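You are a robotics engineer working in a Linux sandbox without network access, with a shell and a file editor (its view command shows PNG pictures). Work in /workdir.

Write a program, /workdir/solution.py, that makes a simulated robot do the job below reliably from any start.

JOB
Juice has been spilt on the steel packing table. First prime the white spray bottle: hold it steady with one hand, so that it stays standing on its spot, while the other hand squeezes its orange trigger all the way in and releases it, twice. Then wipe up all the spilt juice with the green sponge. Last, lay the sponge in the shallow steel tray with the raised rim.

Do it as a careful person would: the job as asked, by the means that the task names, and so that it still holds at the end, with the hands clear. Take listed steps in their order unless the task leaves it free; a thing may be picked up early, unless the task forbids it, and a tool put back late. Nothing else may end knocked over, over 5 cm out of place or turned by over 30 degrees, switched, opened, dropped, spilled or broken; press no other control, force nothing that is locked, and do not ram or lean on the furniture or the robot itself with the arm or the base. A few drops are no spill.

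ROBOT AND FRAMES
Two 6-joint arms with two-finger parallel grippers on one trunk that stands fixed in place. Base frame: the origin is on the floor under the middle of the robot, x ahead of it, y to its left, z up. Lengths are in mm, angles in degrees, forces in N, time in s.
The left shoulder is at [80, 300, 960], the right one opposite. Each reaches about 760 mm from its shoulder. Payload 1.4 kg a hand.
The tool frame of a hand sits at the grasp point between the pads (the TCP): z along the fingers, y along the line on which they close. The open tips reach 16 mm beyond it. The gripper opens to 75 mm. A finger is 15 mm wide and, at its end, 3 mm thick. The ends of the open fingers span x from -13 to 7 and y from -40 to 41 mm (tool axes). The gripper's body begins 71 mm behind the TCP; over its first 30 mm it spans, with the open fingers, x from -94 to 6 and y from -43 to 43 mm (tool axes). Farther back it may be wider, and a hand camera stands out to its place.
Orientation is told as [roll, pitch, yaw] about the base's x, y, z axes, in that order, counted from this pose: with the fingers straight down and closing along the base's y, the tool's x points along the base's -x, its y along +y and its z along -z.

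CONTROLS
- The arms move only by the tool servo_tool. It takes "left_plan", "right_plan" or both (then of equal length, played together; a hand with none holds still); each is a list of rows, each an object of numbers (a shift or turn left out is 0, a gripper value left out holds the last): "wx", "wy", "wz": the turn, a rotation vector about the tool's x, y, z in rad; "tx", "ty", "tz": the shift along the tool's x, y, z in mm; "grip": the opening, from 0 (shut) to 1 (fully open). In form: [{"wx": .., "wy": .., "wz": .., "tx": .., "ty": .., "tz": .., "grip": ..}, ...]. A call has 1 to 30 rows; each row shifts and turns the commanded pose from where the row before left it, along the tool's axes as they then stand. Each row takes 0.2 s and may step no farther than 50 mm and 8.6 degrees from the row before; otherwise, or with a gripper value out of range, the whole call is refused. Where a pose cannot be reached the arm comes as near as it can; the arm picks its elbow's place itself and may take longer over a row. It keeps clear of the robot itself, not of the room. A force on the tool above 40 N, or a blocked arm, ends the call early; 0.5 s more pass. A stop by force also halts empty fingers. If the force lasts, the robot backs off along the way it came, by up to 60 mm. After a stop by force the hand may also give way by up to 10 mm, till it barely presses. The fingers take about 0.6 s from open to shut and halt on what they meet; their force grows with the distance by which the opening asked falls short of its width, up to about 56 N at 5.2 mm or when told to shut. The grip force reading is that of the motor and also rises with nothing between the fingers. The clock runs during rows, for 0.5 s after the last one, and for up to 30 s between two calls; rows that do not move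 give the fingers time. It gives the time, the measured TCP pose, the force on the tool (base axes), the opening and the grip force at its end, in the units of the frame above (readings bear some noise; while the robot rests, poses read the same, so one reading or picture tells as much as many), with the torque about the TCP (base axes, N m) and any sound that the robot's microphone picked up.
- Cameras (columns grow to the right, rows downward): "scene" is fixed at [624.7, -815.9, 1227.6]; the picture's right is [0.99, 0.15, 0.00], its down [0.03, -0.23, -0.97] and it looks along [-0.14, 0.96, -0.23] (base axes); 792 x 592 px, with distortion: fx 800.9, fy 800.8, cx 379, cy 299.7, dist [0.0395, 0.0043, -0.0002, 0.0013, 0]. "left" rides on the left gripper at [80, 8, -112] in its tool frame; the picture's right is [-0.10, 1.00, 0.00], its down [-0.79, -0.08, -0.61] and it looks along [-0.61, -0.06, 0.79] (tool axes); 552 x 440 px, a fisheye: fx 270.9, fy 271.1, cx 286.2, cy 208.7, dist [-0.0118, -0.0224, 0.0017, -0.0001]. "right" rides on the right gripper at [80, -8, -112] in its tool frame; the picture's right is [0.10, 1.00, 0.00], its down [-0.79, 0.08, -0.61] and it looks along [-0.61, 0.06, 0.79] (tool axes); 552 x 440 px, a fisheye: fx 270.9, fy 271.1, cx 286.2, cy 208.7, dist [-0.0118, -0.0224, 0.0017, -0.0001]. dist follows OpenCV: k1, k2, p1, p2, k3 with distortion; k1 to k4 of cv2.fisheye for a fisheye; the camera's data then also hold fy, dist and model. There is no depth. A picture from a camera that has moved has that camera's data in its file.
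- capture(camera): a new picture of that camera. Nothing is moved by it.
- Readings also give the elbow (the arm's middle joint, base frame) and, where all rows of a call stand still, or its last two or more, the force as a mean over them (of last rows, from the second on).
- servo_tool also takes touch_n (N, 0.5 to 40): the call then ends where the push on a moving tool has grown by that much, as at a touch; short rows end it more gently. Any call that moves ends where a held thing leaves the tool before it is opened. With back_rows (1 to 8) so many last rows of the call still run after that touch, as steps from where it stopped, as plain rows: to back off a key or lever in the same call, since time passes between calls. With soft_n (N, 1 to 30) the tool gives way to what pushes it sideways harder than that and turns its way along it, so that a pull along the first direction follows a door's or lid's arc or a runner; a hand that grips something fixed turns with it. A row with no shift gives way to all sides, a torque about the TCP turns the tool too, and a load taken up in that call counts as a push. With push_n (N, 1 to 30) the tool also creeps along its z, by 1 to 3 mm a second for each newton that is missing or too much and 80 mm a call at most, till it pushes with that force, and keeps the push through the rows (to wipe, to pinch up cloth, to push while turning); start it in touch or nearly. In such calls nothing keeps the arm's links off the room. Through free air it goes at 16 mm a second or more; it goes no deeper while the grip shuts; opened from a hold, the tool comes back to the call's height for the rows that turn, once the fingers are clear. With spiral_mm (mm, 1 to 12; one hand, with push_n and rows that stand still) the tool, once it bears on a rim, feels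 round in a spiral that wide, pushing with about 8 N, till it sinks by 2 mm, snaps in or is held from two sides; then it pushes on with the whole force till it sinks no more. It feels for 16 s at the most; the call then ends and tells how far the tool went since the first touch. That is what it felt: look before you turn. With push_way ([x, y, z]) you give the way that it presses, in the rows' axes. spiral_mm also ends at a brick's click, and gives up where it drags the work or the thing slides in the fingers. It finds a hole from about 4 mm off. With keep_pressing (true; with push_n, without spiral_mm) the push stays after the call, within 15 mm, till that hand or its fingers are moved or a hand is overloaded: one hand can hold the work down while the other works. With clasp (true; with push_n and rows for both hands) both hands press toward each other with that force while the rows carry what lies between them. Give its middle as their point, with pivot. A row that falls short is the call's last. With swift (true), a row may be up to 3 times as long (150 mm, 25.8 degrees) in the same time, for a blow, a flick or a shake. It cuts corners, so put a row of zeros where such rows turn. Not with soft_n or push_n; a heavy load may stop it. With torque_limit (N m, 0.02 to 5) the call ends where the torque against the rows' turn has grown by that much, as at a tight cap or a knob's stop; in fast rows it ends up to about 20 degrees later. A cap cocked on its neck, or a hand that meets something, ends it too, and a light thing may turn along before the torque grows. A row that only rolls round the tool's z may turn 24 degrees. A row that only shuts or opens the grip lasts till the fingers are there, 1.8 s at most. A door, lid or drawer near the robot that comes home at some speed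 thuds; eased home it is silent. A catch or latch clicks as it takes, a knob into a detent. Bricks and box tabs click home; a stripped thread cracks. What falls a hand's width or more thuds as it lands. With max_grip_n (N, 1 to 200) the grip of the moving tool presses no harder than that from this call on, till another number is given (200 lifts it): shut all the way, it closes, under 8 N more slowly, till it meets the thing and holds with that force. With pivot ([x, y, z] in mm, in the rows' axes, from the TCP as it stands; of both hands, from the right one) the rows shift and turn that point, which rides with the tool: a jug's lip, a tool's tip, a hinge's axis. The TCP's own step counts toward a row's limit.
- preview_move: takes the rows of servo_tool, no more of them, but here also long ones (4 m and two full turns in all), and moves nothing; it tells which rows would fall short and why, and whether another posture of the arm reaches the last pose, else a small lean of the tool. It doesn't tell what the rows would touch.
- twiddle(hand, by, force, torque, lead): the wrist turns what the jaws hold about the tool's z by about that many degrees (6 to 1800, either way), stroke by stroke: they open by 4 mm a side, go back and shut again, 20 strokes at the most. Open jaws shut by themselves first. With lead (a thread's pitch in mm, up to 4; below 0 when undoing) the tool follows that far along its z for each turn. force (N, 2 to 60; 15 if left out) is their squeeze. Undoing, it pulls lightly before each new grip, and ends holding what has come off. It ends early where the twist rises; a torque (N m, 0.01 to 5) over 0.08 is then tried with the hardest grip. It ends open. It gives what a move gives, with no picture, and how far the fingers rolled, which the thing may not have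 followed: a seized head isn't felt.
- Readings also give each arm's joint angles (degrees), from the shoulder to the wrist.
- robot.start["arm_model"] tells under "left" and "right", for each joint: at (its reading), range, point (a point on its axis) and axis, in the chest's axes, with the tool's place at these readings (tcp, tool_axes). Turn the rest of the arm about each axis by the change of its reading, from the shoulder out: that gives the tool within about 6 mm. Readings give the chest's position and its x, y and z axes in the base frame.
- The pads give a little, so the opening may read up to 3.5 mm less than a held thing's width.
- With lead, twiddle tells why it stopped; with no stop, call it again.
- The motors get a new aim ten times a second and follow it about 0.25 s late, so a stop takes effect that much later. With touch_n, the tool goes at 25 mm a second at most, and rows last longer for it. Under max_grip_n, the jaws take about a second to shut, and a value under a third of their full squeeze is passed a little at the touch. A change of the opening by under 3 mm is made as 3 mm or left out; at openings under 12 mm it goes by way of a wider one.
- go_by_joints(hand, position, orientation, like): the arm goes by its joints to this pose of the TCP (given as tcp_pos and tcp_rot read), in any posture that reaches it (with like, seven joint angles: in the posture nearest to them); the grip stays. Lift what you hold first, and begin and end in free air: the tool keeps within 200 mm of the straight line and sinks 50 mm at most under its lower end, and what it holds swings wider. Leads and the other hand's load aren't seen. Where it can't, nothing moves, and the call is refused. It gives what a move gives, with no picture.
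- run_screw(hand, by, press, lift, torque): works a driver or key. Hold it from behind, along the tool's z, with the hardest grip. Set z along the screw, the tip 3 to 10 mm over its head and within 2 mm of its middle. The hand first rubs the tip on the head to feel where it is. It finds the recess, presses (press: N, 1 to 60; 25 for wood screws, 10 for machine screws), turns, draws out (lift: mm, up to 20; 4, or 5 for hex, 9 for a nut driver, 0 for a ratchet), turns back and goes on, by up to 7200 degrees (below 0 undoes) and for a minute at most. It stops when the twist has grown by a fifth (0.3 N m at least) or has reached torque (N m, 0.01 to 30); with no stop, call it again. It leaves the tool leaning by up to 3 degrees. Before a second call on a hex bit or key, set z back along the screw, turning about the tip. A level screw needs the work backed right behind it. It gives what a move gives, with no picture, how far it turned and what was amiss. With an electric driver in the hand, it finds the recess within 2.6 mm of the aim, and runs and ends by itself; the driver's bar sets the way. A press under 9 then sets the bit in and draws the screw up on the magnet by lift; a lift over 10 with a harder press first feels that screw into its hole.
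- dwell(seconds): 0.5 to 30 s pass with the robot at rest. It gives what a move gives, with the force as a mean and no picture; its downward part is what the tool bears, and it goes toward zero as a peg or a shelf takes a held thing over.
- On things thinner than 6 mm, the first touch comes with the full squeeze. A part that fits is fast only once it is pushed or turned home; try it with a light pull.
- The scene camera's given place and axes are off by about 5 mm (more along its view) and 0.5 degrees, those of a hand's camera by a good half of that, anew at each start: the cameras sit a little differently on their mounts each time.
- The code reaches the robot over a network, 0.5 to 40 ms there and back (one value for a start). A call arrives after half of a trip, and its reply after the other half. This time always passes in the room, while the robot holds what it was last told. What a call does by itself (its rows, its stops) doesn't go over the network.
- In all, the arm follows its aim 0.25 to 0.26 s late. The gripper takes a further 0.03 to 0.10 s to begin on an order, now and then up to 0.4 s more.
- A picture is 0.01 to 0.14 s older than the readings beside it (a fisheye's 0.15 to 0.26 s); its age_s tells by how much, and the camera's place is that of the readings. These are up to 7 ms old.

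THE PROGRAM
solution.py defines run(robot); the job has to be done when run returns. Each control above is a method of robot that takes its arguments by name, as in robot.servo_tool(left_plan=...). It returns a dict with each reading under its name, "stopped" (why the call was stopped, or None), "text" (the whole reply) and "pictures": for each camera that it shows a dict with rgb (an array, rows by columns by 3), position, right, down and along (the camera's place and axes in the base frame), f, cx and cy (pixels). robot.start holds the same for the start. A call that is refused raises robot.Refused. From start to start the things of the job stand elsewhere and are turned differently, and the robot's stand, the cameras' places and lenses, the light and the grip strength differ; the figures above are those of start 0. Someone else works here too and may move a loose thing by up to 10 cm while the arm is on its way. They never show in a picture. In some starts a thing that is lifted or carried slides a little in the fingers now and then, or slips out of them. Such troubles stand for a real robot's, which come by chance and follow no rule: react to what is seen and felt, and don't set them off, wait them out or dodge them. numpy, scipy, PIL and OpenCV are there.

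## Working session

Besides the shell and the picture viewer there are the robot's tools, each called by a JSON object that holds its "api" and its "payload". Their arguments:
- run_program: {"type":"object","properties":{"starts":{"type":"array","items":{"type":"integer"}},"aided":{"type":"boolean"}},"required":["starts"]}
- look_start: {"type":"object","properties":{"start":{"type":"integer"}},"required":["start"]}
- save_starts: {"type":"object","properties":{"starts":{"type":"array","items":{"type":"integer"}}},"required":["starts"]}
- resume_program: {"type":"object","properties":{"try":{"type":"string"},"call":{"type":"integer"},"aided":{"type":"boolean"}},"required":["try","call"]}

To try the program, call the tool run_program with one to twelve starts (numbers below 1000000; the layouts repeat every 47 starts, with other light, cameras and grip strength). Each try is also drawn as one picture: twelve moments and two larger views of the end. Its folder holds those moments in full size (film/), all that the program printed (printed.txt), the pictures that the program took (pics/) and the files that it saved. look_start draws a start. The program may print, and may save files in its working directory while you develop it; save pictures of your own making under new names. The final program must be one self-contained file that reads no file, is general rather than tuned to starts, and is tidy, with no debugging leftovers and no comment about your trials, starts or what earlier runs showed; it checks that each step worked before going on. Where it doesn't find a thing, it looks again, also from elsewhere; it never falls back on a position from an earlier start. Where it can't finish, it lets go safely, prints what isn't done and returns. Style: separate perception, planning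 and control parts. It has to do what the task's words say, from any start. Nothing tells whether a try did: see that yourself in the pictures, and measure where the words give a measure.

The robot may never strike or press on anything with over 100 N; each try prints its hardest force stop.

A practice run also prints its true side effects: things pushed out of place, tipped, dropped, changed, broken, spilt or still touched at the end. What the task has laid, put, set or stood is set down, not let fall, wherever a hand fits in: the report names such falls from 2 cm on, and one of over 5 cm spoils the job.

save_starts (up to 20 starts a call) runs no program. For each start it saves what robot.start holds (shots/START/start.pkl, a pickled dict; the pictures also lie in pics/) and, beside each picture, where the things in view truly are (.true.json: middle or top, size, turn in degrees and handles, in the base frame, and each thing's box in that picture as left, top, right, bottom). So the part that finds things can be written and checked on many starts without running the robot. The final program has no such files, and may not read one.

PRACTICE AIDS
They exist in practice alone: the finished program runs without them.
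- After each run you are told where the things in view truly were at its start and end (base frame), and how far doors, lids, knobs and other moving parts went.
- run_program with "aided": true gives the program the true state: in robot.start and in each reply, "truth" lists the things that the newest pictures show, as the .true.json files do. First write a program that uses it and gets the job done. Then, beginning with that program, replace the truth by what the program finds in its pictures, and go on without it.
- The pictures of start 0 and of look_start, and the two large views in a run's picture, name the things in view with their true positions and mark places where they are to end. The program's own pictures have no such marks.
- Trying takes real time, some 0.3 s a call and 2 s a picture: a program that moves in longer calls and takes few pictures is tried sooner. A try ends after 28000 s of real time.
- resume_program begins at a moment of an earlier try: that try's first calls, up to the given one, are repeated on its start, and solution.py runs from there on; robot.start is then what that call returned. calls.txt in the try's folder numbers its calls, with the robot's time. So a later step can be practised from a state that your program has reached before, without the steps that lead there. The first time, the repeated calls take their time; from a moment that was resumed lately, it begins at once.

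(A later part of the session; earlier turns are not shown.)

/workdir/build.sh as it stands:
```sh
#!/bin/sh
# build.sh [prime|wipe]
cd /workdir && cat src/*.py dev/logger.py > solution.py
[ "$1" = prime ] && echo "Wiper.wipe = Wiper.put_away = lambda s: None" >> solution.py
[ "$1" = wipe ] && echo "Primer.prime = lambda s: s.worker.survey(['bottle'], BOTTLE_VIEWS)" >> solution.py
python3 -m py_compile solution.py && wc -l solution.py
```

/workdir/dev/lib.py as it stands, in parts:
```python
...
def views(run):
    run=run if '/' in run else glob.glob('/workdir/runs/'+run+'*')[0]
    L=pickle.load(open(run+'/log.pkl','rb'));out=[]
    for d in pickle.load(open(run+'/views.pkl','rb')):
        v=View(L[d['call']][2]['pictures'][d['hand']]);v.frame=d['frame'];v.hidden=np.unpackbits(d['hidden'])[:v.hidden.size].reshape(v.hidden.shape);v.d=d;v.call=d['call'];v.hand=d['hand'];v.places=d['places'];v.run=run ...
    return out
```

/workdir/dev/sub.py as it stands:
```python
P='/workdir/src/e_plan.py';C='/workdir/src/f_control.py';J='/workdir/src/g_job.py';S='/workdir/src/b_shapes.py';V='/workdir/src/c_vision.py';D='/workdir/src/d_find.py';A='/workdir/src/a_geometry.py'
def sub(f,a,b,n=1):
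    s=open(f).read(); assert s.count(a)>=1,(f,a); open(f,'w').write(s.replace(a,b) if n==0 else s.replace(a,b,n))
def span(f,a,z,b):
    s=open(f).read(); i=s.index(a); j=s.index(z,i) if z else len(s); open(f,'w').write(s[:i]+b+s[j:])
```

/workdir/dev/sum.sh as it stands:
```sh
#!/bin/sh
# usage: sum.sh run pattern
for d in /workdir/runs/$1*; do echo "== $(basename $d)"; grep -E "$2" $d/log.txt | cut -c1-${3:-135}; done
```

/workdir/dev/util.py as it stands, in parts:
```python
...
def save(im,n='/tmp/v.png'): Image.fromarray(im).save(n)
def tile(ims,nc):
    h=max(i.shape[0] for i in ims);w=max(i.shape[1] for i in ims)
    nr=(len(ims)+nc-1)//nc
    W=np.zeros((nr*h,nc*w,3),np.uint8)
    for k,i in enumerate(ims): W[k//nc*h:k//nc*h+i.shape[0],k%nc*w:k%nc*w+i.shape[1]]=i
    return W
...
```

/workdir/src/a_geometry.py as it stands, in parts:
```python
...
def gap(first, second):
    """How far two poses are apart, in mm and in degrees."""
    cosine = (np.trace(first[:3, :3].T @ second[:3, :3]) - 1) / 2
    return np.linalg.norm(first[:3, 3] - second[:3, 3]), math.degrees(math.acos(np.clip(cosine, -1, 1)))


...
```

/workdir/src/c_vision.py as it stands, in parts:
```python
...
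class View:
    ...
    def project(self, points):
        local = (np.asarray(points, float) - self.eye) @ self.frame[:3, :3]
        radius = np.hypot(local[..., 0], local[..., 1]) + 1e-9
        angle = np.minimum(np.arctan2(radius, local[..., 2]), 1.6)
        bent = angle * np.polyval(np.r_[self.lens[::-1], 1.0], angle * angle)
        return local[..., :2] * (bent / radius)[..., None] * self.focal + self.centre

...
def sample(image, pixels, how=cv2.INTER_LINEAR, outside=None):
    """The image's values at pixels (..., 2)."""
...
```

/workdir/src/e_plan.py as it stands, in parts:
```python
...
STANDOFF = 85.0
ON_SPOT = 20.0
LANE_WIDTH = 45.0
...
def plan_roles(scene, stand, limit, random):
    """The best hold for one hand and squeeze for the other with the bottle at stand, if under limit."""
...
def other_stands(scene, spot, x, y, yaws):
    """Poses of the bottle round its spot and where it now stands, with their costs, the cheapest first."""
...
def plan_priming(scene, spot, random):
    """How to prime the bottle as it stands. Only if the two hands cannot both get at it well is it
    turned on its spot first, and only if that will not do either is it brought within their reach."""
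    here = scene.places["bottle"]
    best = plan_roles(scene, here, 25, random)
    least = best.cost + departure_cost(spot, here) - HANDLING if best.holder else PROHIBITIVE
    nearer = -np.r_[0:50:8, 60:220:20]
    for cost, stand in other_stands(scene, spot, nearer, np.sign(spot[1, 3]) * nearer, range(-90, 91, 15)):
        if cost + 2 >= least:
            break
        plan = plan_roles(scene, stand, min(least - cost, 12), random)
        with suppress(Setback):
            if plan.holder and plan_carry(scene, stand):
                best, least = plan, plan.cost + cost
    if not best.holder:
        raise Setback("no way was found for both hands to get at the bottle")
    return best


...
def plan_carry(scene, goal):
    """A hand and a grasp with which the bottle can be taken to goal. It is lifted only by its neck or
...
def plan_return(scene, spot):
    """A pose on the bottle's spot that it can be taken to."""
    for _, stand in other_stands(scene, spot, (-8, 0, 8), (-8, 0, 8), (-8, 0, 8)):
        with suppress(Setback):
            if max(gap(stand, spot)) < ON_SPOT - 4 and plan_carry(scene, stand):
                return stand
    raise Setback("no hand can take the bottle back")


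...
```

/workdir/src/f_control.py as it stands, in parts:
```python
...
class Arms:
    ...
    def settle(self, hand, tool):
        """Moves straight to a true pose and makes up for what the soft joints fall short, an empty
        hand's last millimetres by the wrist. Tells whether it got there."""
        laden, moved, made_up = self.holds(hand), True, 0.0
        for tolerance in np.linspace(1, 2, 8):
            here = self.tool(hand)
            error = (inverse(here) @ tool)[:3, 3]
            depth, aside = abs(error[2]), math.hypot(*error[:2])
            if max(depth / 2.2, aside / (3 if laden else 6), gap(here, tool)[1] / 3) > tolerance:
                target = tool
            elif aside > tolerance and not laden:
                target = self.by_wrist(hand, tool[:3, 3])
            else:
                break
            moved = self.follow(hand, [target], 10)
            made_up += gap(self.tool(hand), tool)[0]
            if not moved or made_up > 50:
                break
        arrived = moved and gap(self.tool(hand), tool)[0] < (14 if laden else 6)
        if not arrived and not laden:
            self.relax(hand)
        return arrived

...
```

```bash
cd /workdir/dev && export OMP_NUM_THREADS=1 OPENBLAS_NUM_THREADS=1; cat show.py pos.py; awk '$1>=170 && $1<=195' ../runs/017_start142/log.txt | cut -c1-130; python3 pos.py 017_start142 l 182 190; awk '$1>=124 && $1<=150' ../runs/017_start77/log.txt | cut -c1-130;  python3 pos.py 017_start77 l 128 148
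```

```text
from lib import *
name=sys.argv[1];ims=[];n=sum(a.isdigit() for a in sys.argv[2:])
for c in sys.argv[2:]:
    if not c.isdigit(): V={v.call:v for v in views(c)};continue
    v=V[min(V,key=lambda k:abs(k-int(c)))];g=v.places[name];sh=SHAPES[name]
    s=fit_near(v,sh.parts,g,())
    print(v.call,round(s.share(),2),err(s.frame,g)[[0,1,2,5]],'tcp in thing',apply(inverse(s.frame),v.d['tools'][v.hand][:3,3]))
    ims.append(fitsz(draw(v,[(sh.parts,s.frame)],3,pad=45),1500//min(n,4),700 if n<5 else 440))
save(tile(ims,min(len(ims),4)))
from lib import *
run=glob.glob('/workdir/runs/'+sys.argv[1]+'*')[0];L=pickle.load(open(run+'/log.pkl','rb'));h={'l':'left','r':'right'}[sys.argv[2]];last=L[0][2]
for i,(n,k,r) in enumerate(L):
    if n=='servo_tool' and int(sys.argv[3])<=i<=int(sys.argv[4]) and (h+'_plan' in k or len(sys.argv)>5):
        T=rd(last,h);A=T.copy()
        for w in k.get(h+'_plan',[]): T=T@pose(turn([w['wx'],w['wy'],w['wz']]),(w['tx'],w['ty'],w['tz']))
        print(i,'ask',err(T,A)[:3].round().astype(int),np.array(r[h+'_tcp_pos']).round().astype(int),np.degrees(rq(r,h)),'sp',int(solve(h,rd(r,h))[1]),'F',np.round(r[h+'_ft_force']).astype(int),r[h+'_width'],r[h+'_finger_force'],'STOP' if r['stopped'] else '')
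    if 'time_s' in r:last=r
172 231s track bottle 0.75 155 [-1.2  2.  -0.9 -0.  -0.  -0.1]
175 234s track bottle 0.82 164 [-0.8 -0.8 -0.6 -0.  -0.1 -0.3]
180 238s track bottle 0.85 166 [-0.1 -0.   0.3 -0.  -0.  -0.2]
182 240s track bottle 0.85 169 [-0.5  0.2 -0.7 -0.  -0.  -0.2]
184 244s hold 24.8 24.0 30.2
185 244s track bottle 0.65 168 [ 2.5 -3.8 -4.6 -0.  -0.   1.1]
189 249s SETBACK leaving the bottle on its spot the bottle is not in the hand
195 260s track sealer 0.74 230 [ 1.9  1.6  0.2 -0.1  0.  -0.3]
195 260s track sealer 0.77 286 [-0.7  1.4  0.2 -0.2 -0.1  0.3]
195 260s find bottle [0.75, 0.68]
195 260s astray 137.95 7.71
195 260s carry left az-10 dip-24 r0 z251 [130.   46.1   0.3]
183 ask [0 0 0] [ 664  154 1153] [ 23.1  35.2  87.1 -59.9 124.  -16. ] sp 102 F [-3  1  1] 36.9 0.0 
184 ask [0 0 0] [ 665  157 1153] [ 22.8  35.3  87.1 -60.2 124.  -16.1] sp 102 F [-3  1 -1] 24.0 30.2 
186 ask [-5  2 27] [ 666  156 1155] [ 22.9  34.9  86.2 -57.7 124.  -15.7] sp 100 F [ 1  0 -3] 24.0 30.2 
187 ask [ 0  0 13] [ 668  154 1156] [ 22.9  34.4  85.1 -54.  124.  -15.1] sp 96 F [ 1 -1 -5] 24.0 29.9 
188 ask [ 0  0 13] [ 670  153 1158] [ 22.9  34.3  83.5 -50.7 124.  -14.7] sp 92 F [ 1  0 -7] 24.0 30.0 
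189 ask [ 0  0 13] [ 667  155 1182] [ 23.   32.8  81.5 -48.7 124.1 -15.1] sp 87 F [ 0  0 -3] 24.3 0.1 
190 ask [0 0 0] [ 663  156 1200] [ 22.9  32.1  80.6 -49.9 123.9 -15.7] sp 85 F [ 1  0 -2] 74.7 0.1 
124 179s hold 24.8 24.2 17.7
125 179s track bottle 0.84 184 [ 1.   0.5  0.9 -0.1 -0.1 -0. ]
127 185s track bottle 0.84 200 [-6.9 -1.8 -5.4 -0.1  0.  -1.2]
127 185s squeeze az90 dip-24 r0 z201
129 187s track bottle 0.82 202 [-0.8  1.   0.5 -0.1  0.  -0.3]
132 190s track bottle 0.82 198 [ 1.2 -1.6  1.9 -0.1 -0.  -0.6]
135 193s track bottle 0.9 204 [ 1.5  0.4  0.9  0.1 -0.1 -0.4]
138 196s track bottle 0.9 197 [ 1.1 -0.7  3.4  0.  -0.   0.4]
147 206s SETBACK priming the bottle the left hand did not get to the bottle
150 209s TRUTH lowered bottle [ 735.  100. 1035.] yaw 27.0 tilt 0 foot 900.0 trig -0.0
128 ask [-8  1 -7] [ 672  162 1077] [ -1.5  63.4  61.1 -84.7  33.8  41.9] sp 43 F [ 5  1 -1] 74.9 0.0 
130 ask [ 20 -33  12] [ 686  129 1098] [  1.9  64.7  53.1 -75.   35.9  37.5] sp 30 F [-5  0  0] 74.9 0.1 
131 ask [2 1 1] [ 688  130 1099] [  1.9  65.   52.5 -74.7  36.5  37.5] sp 29 F [2 0 0] 74.9 0.0 
133 ask [-1  1  3] [ 688  131 1100] [  1.8  65.   52.5 -74.9  37.   37.5] sp 29 F [-8  0  0] 74.9 0.1 
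134 ask [ 10 -20   8] [ 696  112 1110] [  3.6  67.4  45.2 -68.4  37.9  35.4] sp 19 F [-10  -1   0] 74.9 0.1 
136 ask [1 1 1] [ 699  113 1111] [  3.6  67.9  44.1 -68.   38.2  35.4] sp 18 F [-8  0  1] 74.9 0.0 
137 ask [  5 -11   5] [ 703  102 1116] [  4.6  70.1  38.3 -63.8  38.8  34.5] sp 11 F [-8  0  0] 74.9 0.1 
139 ask [0 1 3] [ 705  103 1112] [  4.6  71.4  37.  -64.2  39.2  34.6] sp 10 F [-8  1  0] 74.9 0.0 
140 ask [0 0 3] [ 706  103 1116] [  4.6  71.6  35.4 -62.2  38.8  34.8] sp 9 F [ 4  0 -1] 74.9 0.2 
141 ask [-3  0  4] [ 703  103 1127] [  4.6  71.6  34.  -62.7  38.7  35.1] sp 8 F [-7 -1  0] 74.9 0.1 
142 ask [  3  -1 -10] [ 706  102 1113] [  4.5  71.6  35.  -60.5  37.9  35. ] sp 8 F [-3  0  0] 74.9 0.1 
143 ask [-3  1  8] [ 703  102 1123] [  4.5  71.9  33.7 -62.4  38.   35.3] sp 7 F [1 0 1] 74.9 0.0 
144 ask [ 2 -1 -7] [ 707  102 1108] [  4.5  71.9  35.3 -60.9  38.   35. ] sp 9 F [ 6 -1 -2] 74.9 0.0 
145 ask [-4  2 12] [ 703  102 1118] [  4.6  71.9  35.1 -64.   38.2  34.8] sp 8 F [-3  0 -1] 74.9 0.1 
146 ask [ 3  1 -1] [ 703  103 1127] [  4.5  71.9  33.7 -63.5  38.9  35. ] sp 7 F [-6 -1  0] 74.9 0.1 
147 ask [ 0  2 -3] [ 703  105 1127] [  4.4  72.   33.6 -63.5  38.8  35.1] sp 7 F [-6  1  0] 74.9 0.1 
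148 ask [-33  57 -29] [ 675  161 1084] [ -1.4  63.7  59.4 -83.8  34.4  41. ] sp 40 F [5 1 0] 74.9 0.0 
```

```bash
cd /workdir/dev && export OMP_NUM_THREADS=1 OPENBLAS_NUM_THREADS=1; cat cum.py; python3 cum.py 017_start77 l 133 148
```

```text
from lib import *
def go(name,h,a,b):
    run=glob.glob('/workdir/runs/'+name+'*')[0];L=pickle.load(open(run+'/log.pkl','rb'));h={'l':'left','r':'right'}[h];last=L[0][2];C=None;o=[]
    for i,(n,k,r) in enumerate(L):
        if n=='servo_tool' and a<=i<=b and h+'_plan' in k:
            if C is None: C=rd(last,h);A=C.copy()
            for w in k.get(h+'_plan',[]): C=C@pose(turn([w['wx'],w['wy'],w['wz']]),(w['tx'],w['ty'],w['tz']))
            e=err(C,rd(r,h))
            o.append('%d:z%+.0f s(%d,%d,%d;%d)F%d%s'%(i,rd(r,h)[2,3]-A[2,3],*e[:3].round(),round(e[5]),r[h+'_ft_force'][2],'STOP' if r['stopped'] else 'R' if 'out of reach' in r['text'] else ''))
        if 'time_s' in r:last=r
    print(name,' '.join(o))
A=sys.argv[1:]
for i in range(0,len(A),4):go(A[i],A[i+1],int(A[i+2]),int(A[i+3]))
017_start77 133:z+1 s(-1,0,2;0)F0 134:z+11 s(0,-1,0;0)F0 136:z+12 s(-1,-1,0;0)F0 137:z+18 s(0,-1,0;0)F0 139:z+13 s(-3,-1,7;0)F0 140:z+17 s(-4,0,6;-1)F0 141:z+28 s(-3,0,0;-1)F0 142:z+14 s(-3,-1,4;-1)F0 143:z+24 s(-2,1,3;0)F0 144:z+9 s(-4,0,10;-1)F-1 145:z+19 s(-4,1,13;0)F0 146:z+28 s(-1,1,2;0)F0 147:z+28 s(-2,1,-1;0)F0 148:z-15 s(-6,2,14;-1)F0
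```

```bash
cd /workdir/dev && python3 - <<'E'
from sub import *
sub(C,"if max(depth / 2.2, aside / (3 if laden else 6), gap(here, tool)[1] / 3) > tolerance:","if max(depth / 2.2, aside / (3 if laden else 10), gap(here, tool)[1] / 3.5) > tolerance:")
sub(P,'''    best = plan_roles(scene, here, 25, random)
''','''    best = plan_roles(scene, here, 12, random)
    best = best if best.holder else plan_roles(scene, here, 25, random)
''')
sub(P,'''    for cost, stand in other_stands(scene, spot, nearer, np.sign(spot[1, 3]) * nearer, range(-90, 91, 15)):
        if cost + 2 >= least:
            break
        plan = plan_roles(scene, stand, min(least - cost, 12), random)
        with suppress(Setback):
            if plan.holder and plan_carry(scene, stand):
                best, least = plan, plan.cost + cost
''','''    patience = 40
    for cost, stand in other_stands(scene, spot, nearer, np.sign(spot[1, 3]) * nearer, range(-90, 91, 15)):
        if cost + 2 >= least or not patience:
            break
        plan = plan_roles(scene, stand, min(least - cost, 12), random)
        if plan.holder and max(gap(stand, here)) > 7:
            patience -= 1
            with suppress(Setback):
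                plan_carry(scene, stand)
                best, least = plan, plan.cost + cost
''')
sub(P,"ON_SPOT = 20.0","ON_SPOT = 17.0")
sub(P,"ON_SPOT - 4","ON_SPOT - 5")
E
cd .. && ./build.sh
```

```text
1920 solution.py
```

{"api": "run_program", "payload": {"starts": [53,58,64,67,79,85,93,49,55,92], "aided": true}}

```text
start 53: the program ran to its end; ended at 364 s after 233 calls; force stops 0; side effects: none; picture: runs/018_start53/film.png
truly, at the start (base frame, mm): spray bottle middle [635.0, 149.0, 1035.0], turned -172.0 degrees; third spray bottle trigger middle [672.0, 154.0, 1125.0], turned to -0.0 degrees (shut 0.0, open 20.0); sponge middle [480.0, 130.0, 915.0]; shallow steel tray middle [533.0, -191.0, 911.0], turned 164.0 degrees; label scale print button middle [594.0, -488.0, 919.0], slid to -0.0 (shut 0.0, open 3.0); label scale tare button middle [594.0, -522.0, 919.0], slid to -0.0 (shut 0.0, open 3.0); label scale middle [704.0, -430.0, 909.0], turned -90.0 degrees; label scale pan middle [728.0, -430.0, 929.0], slid to 0.2 (shut 0.0, open 9.0)
truly, at the end (base frame, mm): spray bottle middle [636.0, 152.0, 1035.0], turned -174.0 degrees; third spray bottle trigger middle [672.0, 156.0, 1125.0], turned to -0.0 degrees (shut 0.0, open 20.0); sponge middle [543.0, -183.0, 919.0]; shallow steel tray middle [532.0, -190.0, 911.0], turned 164.0 degrees; bag sealer bar middle [763.0, 23.0, 1019.0], turned to 22.0 degrees (shut 0.0, open 22.0); label scale print button middle [594.0, -488.0, 919.0], slid to -0.0 (shut 0.0, open 3.0); label scale tare button middle [594.0, -522.0, 919.0], slid to -0.0 (shut 0.0, open 3.0)
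truly, parts that move: third spray bottle trigger turns from 0 (shut) to 20 (open) degrees: -0 at the start, -0 to 20 on the way, -0 at the end; label scale print button slides from 0 (shut) to 3 (open) mm: -0 at the start, -0 to -0 on the way, -0 at the end; label scale tare button slides from 0 (shut) to 3 (open) mm: -0 at the start, -0 to -0 on the way, -0 at the end; label scale pan slides from 0 (shut) to 9 (open) mm: 0.2 at the start, 0.2 to 0.2 on the way, 0.2 at the end; bag sealer bar turns from 0 (shut) to 22 (open) degrees: 22 at the start, 22 to 22 on the way, 22 at the end; stopcock turns from 90 (shut) to 0 (open) degrees: 0 at the start, 0 to 0 on the way, 0 at the end
Done.
cpu 94.3 calls 234

start 58: the program ran to its end; ended at 385 s after 244 calls; force stops 0; side effects: none; picture: runs/018_start58/film.png
truly, at the start (base frame, mm): spray bottle middle [633.0, 159.0, 1035.0], turned 77.0 degrees; third spray bottle trigger middle [625.0, 123.0, 1125.0], turned to -0.0 degrees (shut 0.0, open 20.0); sponge middle [480.0, 130.0, 915.0]; shallow steel tray middle [493.0, -218.0, 911.0], turned -95.0 degrees; label scale print button middle [567.0, -518.0, 919.0], slid to -0.0 (shut 0.0, open 3.0); label scale tare button middle [567.0, -552.0, 919.0], slid to -0.0 (shut 0.0, open 3.0); label scale middle [677.0, -460.0, 909.0], turned -90.0 degrees; label scale pan middle [701.0, -460.0, 929.0], slid to 0.2 (shut 0.0, open 9.0)
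truly, at the end (base frame, mm): spray bottle middle [637.0, 163.0, 1035.0], turned 80.0 degrees; third spray bottle trigger middle [630.0, 127.0, 1125.0], turned to -0.0 degrees (shut 0.0, open 20.0); sponge middle [498.0, -215.0, 919.0]; shallow steel tray middle [493.0, -218.0, 911.0], turned -95.0 degrees; label scale print button middle [567.0, -518.0, 919.0], slid to -0.0 (shut 0.0, open 3.0); bag sealer bar middle [763.0, 23.0, 1019.0], turned to 22.0 degrees (shut 0.0, open 22.0)
truly, parts that move: third spray bottle trigger turns from 0 (shut) to 20 (open) degrees: -0 at the start, -0 to 20 on the way, -0 at the end; label scale print button slides from 0 (shut) to 3 (open) mm: -0 at the start, -0 to -0 on the way, -0 at the end; label scale tare button slides from 0 (shut) to 3 (open) mm: -0 at the start, -0 to -0 on the way, -0 at the end; label scale pan slides from 0 (shut) to 9 (open) mm: 0.2 at the start, 0.2 to 0.2 on the way, 0.2 at the end; bag sealer bar turns from 0 (shut) to 22 (open) degrees: 22 at the start, 22 to 22 on the way, 22 at the end; stopcock turns from 90 (shut) to 0 (open) degrees: 0 at the start, 0 to 0 on the way, 0 at the end
Done.
cpu 93.9 calls 245

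start 64: the program ran to its end; ended at 345 s after 216 calls; force stops 0; side effects: none; picture: runs/018_start64/film.png
truly, at the start (base frame, mm): spray bottle middle [694.0, 50.0, 1035.0], turned -72.0 degrees; third spray bottle trigger middle [683.0, 85.0, 1125.0], turned to -0.0 degrees (shut 0.0, open 20.0); sponge middle [480.0, 80.0, 915.0]; shallow steel tray middle [613.0, -250.0, 911.0], turned 162.0 degrees; label scale print button middle [584.0, -538.0, 919.0], slid to -0.0 (shut 0.0, open 3.0); label scale tare button middle [584.0, -572.0, 919.0], slid to -0.0 (shut 0.0, open 3.0); label scale middle [694.0, -480.0, 909.0], turned -90.0 degrees
truly, at the end (base frame, mm): spray bottle middle [697.0, 42.0, 1035.0], turned -79.0 degrees; third spray bottle trigger middle [690.0, 77.0, 1125.0], turned to -0.0 degrees (shut 0.0, open 20.0); sponge middle [622.0, -247.0, 919.0]; shallow steel tray middle [613.0, -250.0, 911.0], turned 162.0 degrees; bag sealer bar middle [763.0, -27.0, 1019.0], turned to 22.0 degrees (shut 0.0, open 22.0)
truly, parts that move: third spray bottle trigger turns from 0 (shut) to 20 (open) degrees: -0 at the start, -0 to 20 on the way, -0 at the end; label scale print button slides from 0 (shut) to 3 (open) mm: -0 at the start, -0 to -0 on the way, -0 at the end; label scale tare button slides from 0 (shut) to 3 (open) mm: -0 at the start, -0 to -0 on the way, -0 at the end; bag sealer bar turns from 0 (shut) to 22 (open) degrees: 22 at the start, 22 to 22 on the way, 22 at the end; stopcock turns from 90 (shut) to 0 (open) degrees: 0 at the start, 0 to 0 on the way, 0 at the end; label scale pan slides from 0 (shut) to 9 (open) mm: 0.2 at the start, 0.2 to 0.2 on the way, 0.2 at the end
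priming the bottle: the hand has not closed on the bottle
Done.
cpu 83.1 calls 217

start 67: the program ran to its end; ended at 255 s after 153 calls; force stops 0; side effects: none; picture: runs/018_start67/film.png
truly, at the start (base frame, mm): spray bottle middle [589.0, 205.0, 1035.0], turned 5.0 degrees; third spray bottle trigger middle [552.0, 202.0, 1125.0], turned to -0.0 degrees (shut 0.0, open 20.0); sponge middle [480.0, 130.0, 915.0]; shallow steel tray middle [574.0, -202.0, 911.0], turned -88.0 degrees; label scale print button middle [603.0, -488.0, 919.0], slid to -0.0 (shut 0.0, open 3.0); label scale tare button middle [603.0, -522.0, 919.0], slid to -0.0 (shut 0.0, open 3.0); label scale middle [713.0, -430.0, 909.0], turned -90.0 degrees
truly, at the end (base frame, mm): spray bottle middle [589.0, 205.0, 1035.0], turned 6.0 degrees; third spray bottle trigger middle [552.0, 202.0, 1125.0], turned to -0.0 degrees (shut 0.0, open 20.0); sponge middle [576.0, -199.0, 919.0]; shallow steel tray middle [574.0, -202.0, 911.0], turned -88.0 degrees; bag sealer bar middle [763.0, 23.0, 1019.0], turned to 22.0 degrees (shut 0.0, open 22.0); label scale print button middle [603.0, -488.0, 919.0], slid to -0.0 (shut 0.0, open 3.0)
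truly, parts that move: third spray bottle trigger turns from 0 (shut) to 20 (open) degrees: -0 at the start, -0 to 20 on the way, -0 at the end; label scale print button slides from 0 (shut) to 3 (open) mm: -0 at the start, -0 to -0 on the way, -0 at the end; label scale tare button slides from 0 (shut) to 3 (open) mm: -0 at the start, -0 to -0 on the way, -0 at the end; bag sealer bar turns from 0 (shut) to 22 (open) degrees: 22 at the start, 22 to 22 on the way, 22 at the end; label scale pan slides from 0 (shut) to 9 (open) mm: 0.2 at the start, 0.2 to 0.2 on the way, 0.2 at the end
Done.
cpu 71.6 calls 154

start 79: the program ran to its end; ended at 272 s after 172 calls; force stops 0; side effects: none; picture: runs/018_start79/film.png
truly, at the start (base frame, mm): spray bottle middle [601.0, 158.0, 1035.0], turned 20.0 degrees; third spray bottle trigger middle [566.0, 146.0, 1125.0], turned to -0.0 degrees (shut 0.0, open 20.0); sponge middle [480.0, 80.0, 915.0]; shallow steel tray middle [541.0, -249.0, 911.0], turned 91.0 degrees; label scale print button middle [589.0, -538.0, 919.0], slid to -0.0 (shut 0.0, open 3.0); label scale tare button middle [589.0, -572.0, 919.0], slid to -0.0 (shut 0.0, open 3.0); label scale middle [699.0, -480.0, 909.0], turned -90.0 degrees
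truly, at the end (base frame, mm): spray bottle middle [597.0, 159.0, 1035.0], turned 23.0 degrees; third spray bottle trigger middle [563.0, 144.0, 1125.0], turned to -0.0 degrees (shut 0.0, open 20.0); sponge middle [540.0, -258.0, 919.0]; shallow steel tray middle [541.0, -249.0, 911.0], turned 91.0 degrees; bag sealer bar middle [763.0, -27.0, 1019.0], turned to 22.0 degrees (shut 0.0, open 22.0)
truly, parts that move: third spray bottle trigger turns from 0 (shut) to 20 (open) degrees: -0 at the start, -0 to 20 on the way, -0 at the end; label scale print button slides from 0 (shut) to 3 (open) mm: -0 at the start, -0 to -0 on the way, -0 at the end; label scale tare button slides from 0 (shut) to 3 (open) mm: -0 at the start, -0 to -0 on the way, -0 at the end; bag sealer bar turns from 0 (shut) to 22 (open) degrees: 22 at the start, 22 to 22 on the way, 22 at the end; stopcock turns from 90 (shut) to 0 (open) degrees: 0 at the start, 0 to 0 on the way, 0 at the end; label scale pan slides from 0 (shut) to 9 (open) mm: 0.2 at the start, 0.2 to 0.2 on the way, 0.2 at the end
Done.
cpu 67.9 calls 173

start 85: the program ran to its end; ended at 386 s after 251 calls; force stops 0; side effects: none; picture: runs/018_start85/film.png
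truly, at the start (base frame, mm): spray bottle middle [636.0, 175.0, 1035.0], turned -2.0 degrees; third spray bottle trigger middle [599.0, 177.0, 1125.0], turned to -0.0 degrees (shut 0.0, open 20.0); sponge middle [430.0, 130.0, 915.0]; shallow steel tray middle [562.0, -204.0, 911.0], turned 17.0 degrees; label scale print button middle [491.0, -488.0, 919.0], slid to -0.0 (shut 0.0, open 3.0); label scale tare button middle [491.0, -522.0, 919.0], slid to -0.0 (shut 0.0, open 3.0); label scale middle [601.0, -430.0, 909.0], turned -90.0 degrees; label scale pan middle [625.0, -430.0, 929.0], slid to 0.2 (shut 0.0, open 9.0); rye loaf middle [434.0, -700.0, 937.0], turned 20.0 degrees; bag sealer bar middle [713.0, 23.0, 1019.0], turned to 22.0 degrees (shut 0.0, open 22.0)
truly, at the end (base frame, mm): spray bottle middle [639.0, 178.0, 1035.0], turned -4.0 degrees; third spray bottle trigger middle [602.0, 180.0, 1125.0], turned to -0.0 degrees (shut 0.0, open 20.0); sponge middle [563.0, -201.0, 919.0]; shallow steel tray middle [562.0, -204.0, 911.0], turned 17.0 degrees; label scale print button middle [491.0, -488.0, 919.0], slid to -0.0 (shut 0.0, open 3.0); bag sealer bar middle [713.0, 23.0, 1019.0], turned to 22.0 degrees (shut 0.0, open 22.0); label scale middle [601.0, -430.0, 909.0], turned -90.0 degrees; label scale pan middle [625.0, -430.0, 929.0], slid to 0.2 (shut 0.0, open 9.0); label scale tare button middle [491.0, -522.0, 919.0], slid to -0.0 (shut 0.0, open 3.0)
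truly, parts that move: third spray bottle trigger turns from 0 (shut) to 20 (open) degrees: -0 at the start, -0 to 20 on the way, -0 at the end; label scale print button slides from 0 (shut) to 3 (open) mm: -0 at the start, -0 to -0 on the way, -0 at the end; label scale tare button slides from 0 (shut) to 3 (open) mm: -0 at the start, -0 to -0 on the way, -0 at the end; label scale pan slides from 0 (shut) to 9 (open) mm: 0.2 at the start, 0.2 to 0.2 on the way, 0.2 at the end; bag sealer bar turns from 0 (shut) to 22 (open) degrees: 22 at the start, 22 to 22 on the way, 22 at the end; stopcock turns from 90 (shut) to 0 (open) degrees: 0 at the start, 0 to 0 on the way, 0 at the end
Done.
cpu 95.0 calls 252

start 93: the program ran to its end; ended at 375 s after 238 calls; force stops 0; side effects: none; picture: runs/018_start93/film.png
truly, at the start (base frame, mm): spray bottle middle [608.0, 135.0, 1035.0], turned -85.0 degrees; third spray bottle trigger middle [605.0, 172.0, 1125.0], turned to -0.0 degrees (shut 0.0, open 20.0); sponge middle [480.0, 130.0, 915.0]; shallow steel tray middle [636.0, -176.0, 911.0], turned -4.0 degrees; label scale print button middle [596.0, -488.0, 919.0], slid to -0.0 (shut 0.0, open 3.0); label scale tare button middle [596.0, -522.0, 919.0], slid to -0.0 (shut 0.0, open 3.0); label scale middle [706.0, -430.0, 909.0], turned -90.0 degrees; label scale pan middle [730.0, -430.0, 929.0], slid to 0.2 (shut 0.0, open 9.0)
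truly, at the end (base frame, mm): spray bottle middle [604.0, 137.0, 1035.0], turned -86.0 degrees; third spray bottle trigger middle [601.0, 174.0, 1125.0], turned to -0.0 degrees (shut 0.0, open 20.0); sponge middle [639.0, -166.0, 919.0]; shallow steel tray middle [636.0, -176.0, 911.0], turned -4.0 degrees; bag sealer bar middle [763.0, 23.0, 1019.0], turned to 22.0 degrees (shut 0.0, open 22.0); label scale print button middle [596.0, -488.0, 919.0], slid to -0.0 (shut 0.0, open 3.0)
truly, parts that move: third spray bottle trigger turns from 0 (shut) to 20 (open) degrees: -0 at the start, -0 to 20 on the way, -0 at the end; label scale print button slides from 0 (shut) to 3 (open) mm: -0 at the start, -0 to -0 on the way, -0 at the end; label scale tare button slides from 0 (shut) to 3 (open) mm: -0 at the start, -0 to -0 on the way, -0 at the end; label scale pan slides from 0 (shut) to 9 (open) mm: 0.2 at the start, 0.2 to 0.2 on the way, 0.2 at the end; bag sealer bar turns from 0 (shut) to 22 (open) degrees: 22 at the start, 22 to 22 on the way, 22 at the end; stopcock turns from 90 (shut) to 0 (open) degrees: 0 at the start, 0 to 0 on the way, 0 at the end
Done.
cpu 98.2 calls 239

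start 49: the program ran to its end; ended at 242 s after 141 calls; force stops 0; side effects: none; picture: runs/018_start49/film.png
truly, at the start (base frame, mm): spray bottle middle [604.0, 131.0, 1035.0], turned 10.0 degrees; third spray bottle trigger middle [567.0, 124.0, 1125.0], turned to -0.0 degrees (shut 0.0, open 20.0); sponge middle [480.0, 80.0, 915.0]; shallow steel tray middle [631.0, -234.0, 911.0], turned 176.0 degrees; label scale print button middle [614.0, -538.0, 919.0], slid to -0.0 (shut 0.0, open 3.0); label scale tare button middle [614.0, -572.0, 919.0], slid to -0.0 (shut 0.0, open 3.0)
truly, at the end (base frame, mm): spray bottle middle [603.0, 130.0, 1035.0], turned 12.0 degrees; third spray bottle trigger middle [567.0, 122.0, 1125.0], turned to -0.0 degrees (shut 0.0, open 20.0); sponge middle [634.0, -234.0, 919.0]; shallow steel tray middle [631.0, -234.0, 911.0], turned 176.0 degrees; bag sealer bar middle [763.0, -27.0, 1019.0], turned to 22.0 degrees (shut 0.0, open 22.0)
truly, parts that move: third spray bottle trigger turns from 0 (shut) to 20 (open) degrees: -0 at the start, -0 to 20 on the way, -0 at the end; label scale print button slides from 0 (shut) to 3 (open) mm: -0 at the start, -0 to -0 on the way, -0 at the end; label scale tare button slides from 0 (shut) to 3 (open) mm: -0 at the start, -0 to -0 on the way, -0 at the end; bag sealer bar turns from 0 (shut) to 22 (open) degrees: 22 at the start, 22 to 22 on the way, 22 at the end; label scale pan slides from 0 (shut) to 9 (open) mm: 0.2 at the start, 0.2 to 0.2 on the way, 0.2 at the end
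Done.
cpu 65.9 calls 142

start 55: the program ran to its end; ended at 301 s after 185 calls; force stops 0; side effects: none; picture: runs/018_start55/film.png
truly, at the start (base frame, mm): spray bottle middle [657.0, 173.0, 1035.0], turned -54.0 degrees; third spray bottle trigger middle [635.0, 203.0, 1125.0], turned to -0.0 degrees (shut 0.0, open 20.0); sponge middle [430.0, 180.0, 915.0]; shallow steel tray middle [509.0, -166.0, 911.0], turned 0.0 degrees; label scale print button middle [545.0, -438.0, 919.0], slid to -0.0 (shut 0.0, open 3.0); label scale tare button middle [545.0, -472.0, 919.0], slid to -0.0 (shut 0.0, open 3.0); label scale middle [655.0, -380.0, 909.0], turned -90.0 degrees; label scale pan middle [679.0, -380.0, 929.0], slid to 0.2 (shut 0.0, open 9.0); rye loaf middle [488.0, -650.0, 937.0], turned 20.0 degrees
truly, at the end (base frame, mm): spray bottle middle [657.0, 173.0, 1035.0], turned -55.0 degrees; third spray bottle trigger middle [636.0, 203.0, 1125.0], turned to -0.0 degrees (shut 0.0, open 20.0); sponge middle [512.0, -167.0, 919.0]; shallow steel tray middle [509.0, -166.0, 911.0], turned 1.0 degrees; label scale print button middle [545.0, -438.0, 919.0], slid to -0.0 (shut 0.0, open 3.0); bag sealer bar middle [713.0, 73.0, 1019.0], turned to 22.0 degrees (shut 0.0, open 22.0); label scale tare button middle [545.0, -472.0, 919.0], slid to -0.0 (shut 0.0, open 3.0); label scale middle [655.0, -380.0, 909.0], turned -90.0 degrees; label scale pan middle [679.0, -380.0, 929.0], slid to 0.2 (shut 0.0, open 9.0)
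truly, parts that move: third spray bottle trigger turns from 0 (shut) to 20 (open) degrees: -0 at the start, -0 to 20 on the way, -0 at the end; label scale print button slides from 0 (shut) to 3 (open) mm: -0 at the start, -0 to -0 on the way, -0 at the end; label scale tare button slides from 0 (shut) to 3 (open) mm: -0 at the start, -0 to -0 on the way, -0 at the end; label scale pan slides from 0 (shut) to 9 (open) mm: 0.2 at the start, 0.2 to 0.2 on the way, 0.2 at the end; bag sealer bar turns from 0 (shut) to 22 (open) degrees: 22 at the start, 22 to 22 on the way, 22 at the end; stopcock turns from 90 (shut) to 0 (open) degrees: 0 at the start, 0 to 0 on the way, 0 at the end
Done.
cpu 71.8 calls 186

start 92: the program ran to its end; ended at 263 s after 159 calls; force stops 0; side effects: none; picture: runs/018_start92/film.png
truly, at the start (base frame, mm): spray bottle middle [602.0, 189.0, 1035.0], turned 170.0 degrees; third spray bottle trigger middle [638.0, 182.0, 1125.0], turned to -0.0 degrees (shut 0.0, open 20.0); sponge middle [480.0, 130.0, 915.0]; shallow steel tray middle [581.0, -189.0, 911.0], turned 162.0 degrees; label scale print button middle [612.0, -488.0, 919.0], slid to -0.0 (shut 0.0, open 3.0); label scale tare button middle [612.0, -522.0, 919.0], slid to -0.0 (shut 0.0, open 3.0); label scale middle [722.0, -430.0, 909.0], turned -90.0 degrees
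truly, at the end (base frame, mm): spray bottle middle [607.0, 183.0, 1035.0], turned 170.0 degrees; third spray bottle trigger middle [643.0, 176.0, 1125.0], turned to -0.0 degrees (shut 0.0, open 20.0); sponge middle [585.0, -188.0, 919.0]; shallow steel tray middle [581.0, -189.0, 911.0], turned 162.0 degrees; bag sealer bar middle [763.0, 23.0, 1019.0], turned to 22.0 degrees (shut 0.0, open 22.0); label scale print button middle [612.0, -488.0, 919.0], slid to -0.0 (shut 0.0, open 3.0)
truly, parts that move: third spray bottle trigger turns from 0 (shut) to 20 (open) degrees: -0 at the start, -0 to 20 on the way, -0 at the end; label scale print button slides from 0 (shut) to 3 (open) mm: -0 at the start, -0 to -0 on the way, -0 at the end; label scale tare button slides from 0 (shut) to 3 (open) mm: -0 at the start, -0 to -0 on the way, -0 at the end; bag sealer bar turns from 0 (shut) to 22 (open) degrees: 22 at the start, 22 to 22 on the way, 22 at the end; stopcock turns from 90 (shut) to 0 (open) degrees: 0 at the start, 0 to 0 on the way, 0 at the end; label scale pan slides from 0 (shut) to 9 (open) mm: 0.2 at the start, 0.2 to 0.2 on the way, 0.2 at the end
Done.
cpu 71.0 calls 160
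```

```bash
cd /workdir; dev/sum.sh 018 "plan|carry|hold|TRUTH squ|SETBACK|inspect" 110
```

```text
== 018_start49
10 20s plan 5.39 right az-110 dip-12 r0 z163 | az97 dip-8 r12 z205
28 54s hold 48.01 46.5 20.6
49 77s TRUTH squeezed [ 604.  131. 1035.] yaw 11.0 tilt 0 foot 900.0 trig 20.0
59 87s TRUTH squeezed [ 604.  131. 1035.] yaw 11.0 tilt 1 foot 900.0 trig 20.0
78 124s inspect [1426, 1435] [1.0, 1.0] 2861
114 194s inspect [0, 0] [0.98, 1.0] 0
116 194s inspect [0, 0] [0.98, 1.0] 0
141 242s inspect [0, 0] [1.0, 1.0] 0
== 018_start53
10 24s plan 1.59 right az0 dip0 r0 z135 | az-97 dip-8 r0 z198
10 24s carry left az0 dip0 r0 z165 [ 0.   0.  29.8]
32 63s hold 41.0 36.5 31.1
49 84s plan 1.81 right az0 dip0 r0 z135 | az-97 dip-8 r0 z198
73 118s hold 43.65 46.7 20.3
96 142s TRUTH squeezed [ 636.  155. 1035.] yaw -143.0 tilt 0 foot 900.0 trig 20.0
107 152s TRUTH squeezed [ 636.  155. 1035.] yaw -143.0 tilt 0 foot 900.0 trig 20.0
122 173s carry left az-60 dip-12 r0 z185 [  0.    0.  -30.3]
144 207s hold 27.6 30.0 30.5
164 240s inspect [1457, 1360] [1.0, 1.0] 2817
198 309s inspect [0, 0] [1.0, 1.0] 0
200 309s inspect [0, 0] [1.0, 1.0] 0
233 363s inspect [0, 0] [1.0, 1.0] 0
== 018_start55
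10 23s plan 7.4 left az-180 dip12 r0 z256 | az-83 dip-16 r0 z201
35 67s hold 24.8 23.9 20.8
80 115s TRUTH squeezed [ 657.  173. 1035.] yaw -54.0 tilt 0 foot 900.0 trig 20.0
98 132s TRUTH squeezed [ 656.  172. 1035.] yaw -55.0 tilt 0 foot 900.0 trig 20.0
117 169s inspect [1456, 1305] [1.0, 1.0] 2761
156 250s inspect [0, 0] [1.0, 1.0] 0
158 250s inspect [0, 0] [1.0, 1.0] 0
185 301s inspect [0, 0] [1.0, 1.0] 0
== 018_start58
10 22s plan 1.75 left az0 dip0 r0 z135 | az97 dip-16 r0 z202
10 22s carry left az90 dip0 r0 z165 [ 0.   0.  44.8]
32 66s hold 48.16 47.5 29.7
48 88s plan 2.79 left az0 dip12 r0 z106 | az97 dip-24 r0 z203
75 127s hold 52.96 51.8 20.7
106 162s TRUTH squeezed [ 637.  160. 1035.] yaw 122.0 tilt 0 foot 900.0 trig 20.0
116 170s TRUTH squeezed [ 636.  160. 1035.] yaw 122.0 tilt 0 foot 900.0 trig 20.0
131 195s carry left az90 dip0 r0 z165 [  0.    0.  -44.2]
155 231s hold 48.16 48.6 30.2
175 266s inspect [1452, 1362] [1.0, 1.0] 2814
211 333s inspect [0, 0] [0.81, 1.0] 0
213 333s inspect [0, 0] [0.81, 1.0] 0
244 385s inspect [0, 0] [1.0, 1.0] 0
== 018_start64
10 23s plan 8.61 left az-180 dip0 r0 z135 | az-90 dip0 r12 z204
44 77s SETBACK priming the bottle the hand has not closed on the bottle
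50 88s plan 9.97 left az-180 dip0 r0 z120 | az-76 dip-16 r6 z199
87 139s hold 48.05 50.0 20.1
109 163s TRUTH squeezed [ 700.   43. 1035.] yaw -77.0 tilt 1 foot 900.0 trig 20.0
119 174s TRUTH squeezed [ 699.   43. 1035.] yaw -78.0 tilt 1 foot 900.0 trig 20.0
138 212s inspect [1469, 1374] [1.0, 1.0] 2843
182 290s inspect [0, 0] [1.0, 1.0] 0
184 290s inspect [0, 0] [1.0, 1.0] 0
216 345s inspect [0, 0] [1.0, 1.0] 0
== 018_start67
10 23s plan 8.66 left az-180 dip24 r0 z258 | az-111 dip-24 r0 z201
30 60s hold 24.8 23.9 18.9
57 89s TRUTH squeezed [ 588.  204. 1035.] yaw 6.0 tilt 0 foot 900.0 trig 20.0
69 100s TRUTH squeezed [ 588.  204. 1035.] yaw 6.0 tilt 0 foot 900.0 trig 20.0
88 136s inspect [1458, 1397] [1.0, 1.0] 2855
123 205s inspect [0, 0] [1.0, 1.0] 0
125 205s inspect [0, 0] [0.99, 1.0] 0
153 255s inspect [0, 0] [1.0, 1.0] 0
== 018_start79
10 22s plan 6.28 right az-120 dip-12 r0 z163 | az90 dip0 r12 z204
35 66s hold 47.5 45.2 18.2
72 104s TRUTH squeezed [ 600.  158. 1035.] yaw 21.0 tilt 0 foot 900.0 trig 20.0
84 117s TRUTH squeezed [ 599.  159. 1035.] yaw 22.0 tilt 1 foot 900.0 trig 20.0
103 150s inspect [1436, 1429] [1.0, 1.0] 2865
137 217s inspect [0, 0] [0.98, 1.0] 0
139 217s inspect [0, 0] [0.98, 1.0] 0
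172 272s inspect [0, 0] [1.0, 1.0] 0
== 018_start85
10 23s plan 2.65 left az-180 dip24 r0 z258 | az-97 dip-16 r0 z202
10 23s carry left az-180 dip0 r0 z150 [  0.    0.  -29.8]
29 59s hold 41.4 42.5 34.5
45 80s plan 3.2 left az-180 dip24 r0 z258 | az-97 dip-16 r0 z202
83 128s hold 24.8 23.8 18.5
117 162s TRUTH squeezed [ 638.  183. 1035.] yaw -32.0 tilt 0 foot 900.0 trig 20.0
128 173s TRUTH squeezed [ 638.  184. 1035.] yaw -32.0 tilt 0 foot 900.0 trig 20.0
143 197s carry left az-180 dip0 r0 z150 [-2.  -1.6 30.5]
162 226s hold 41.4 42.1 34.6
182 258s inspect [1489, 1393] [1.0, 1.0] 2882
222 336s inspect [0, 0] [1.0, 1.0] 0
224 336s inspect [0, 0] [1.0, 1.0] 0
251 386s inspect [0, 0] [1.0, 1.0] 0
== 018_start92
10 23s plan 5.65 left az0 dip24 r0 z258 | az76 dip-24 r11 z204
33 62s hold 24.8 24.1 20.3
60 92s TRUTH squeezed [ 604.  188. 1035.] yaw 171.0 tilt 1 foot 900.0 trig 20.0
74 105s TRUTH squeezed [ 606.  187. 1036.] yaw 171.0 tilt 2 foot 899.0 trig 20.0
93 139s inspect [1463, 1395] [1.0, 1.0] 2858
130 213s inspect [0, 0] [1.0, 1.0] 0
132 213s inspect [0, 0] [1.0, 1.0] 0
159 263s inspect [0, 0] [1.0, 1.0] 0
== 018_start93
10 23s plan 1.92 right az0 dip12 r0 z106 | az-97 dip0 r6 z194
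10 23s carry left az-90 dip0 r0 z165 [  0.    0.  -29.8]
36 68s hold 48.16 48.1 30.0
51 88s plan 1.73 right az0 dip0 r0 z135 | az-97 dip0 r0 z196
72 121s hold 41.53 44.6 15.8
100 153s TRUTH squeezed [ 606.  143. 1035.] yaw -114.0 tilt 0 foot 900.0 trig 20.0
110 163s TRUTH squeezed [ 606.  143. 1035.] yaw -114.0 tilt 0 foot 900.0 trig 20.0
125 184s carry left az-90 dip0 r0 z165 [ 3.2  0.2 32.3]
147 217s hold 48.16 47.2 31.4
166 249s inspect [1486, 1371] [1.0, 1.0] 2857
207 323s inspect [0, 0] [1.0, 1.0] 0
209 323s inspect [0, 4] [1.0, 1.0] 4
238 375s inspect [0, 0] [1.0, 1.0] 0
```

```bash
cd /workdir/dev && export OMP_NUM_THREADS=1 OPENBLAS_NUM_THREADS=1; cat > clean.py <<'E'
from lib import *
ims=[]
for run in sorted(sum([glob.glob('/workdir/runs/'+a+'*') for a in sys.argv[1:]],[])):
    V=views(run);sp=V[-1].d['spill'];c=sp.mean(0)
    x,y=np.meshgrid(np.arange(80,-80,-.8),np.arange(80,-80,-.8),indexing='ij');g=np.dstack([x+c[0],y+c[1],0*x+900])
    for v in (V[1],V[-2],V[-1]):
        im=sample(v.rgb,v.project(g),cv2.INTER_CUBIC).astype(float);m=np.median(im.reshape(-1,3),0)
        im=np.uint8(np.clip((im/m-1)*220+128,0,255));cv2.putText(im,run.split('start')[1]+v.hand[0],(3,14),0,.5,(255,0,0),1);ims.append(im)
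save(tile(ims,9))
E
python3 clean.py 018 013_start146 013_start143
```

```text
(no output)
```

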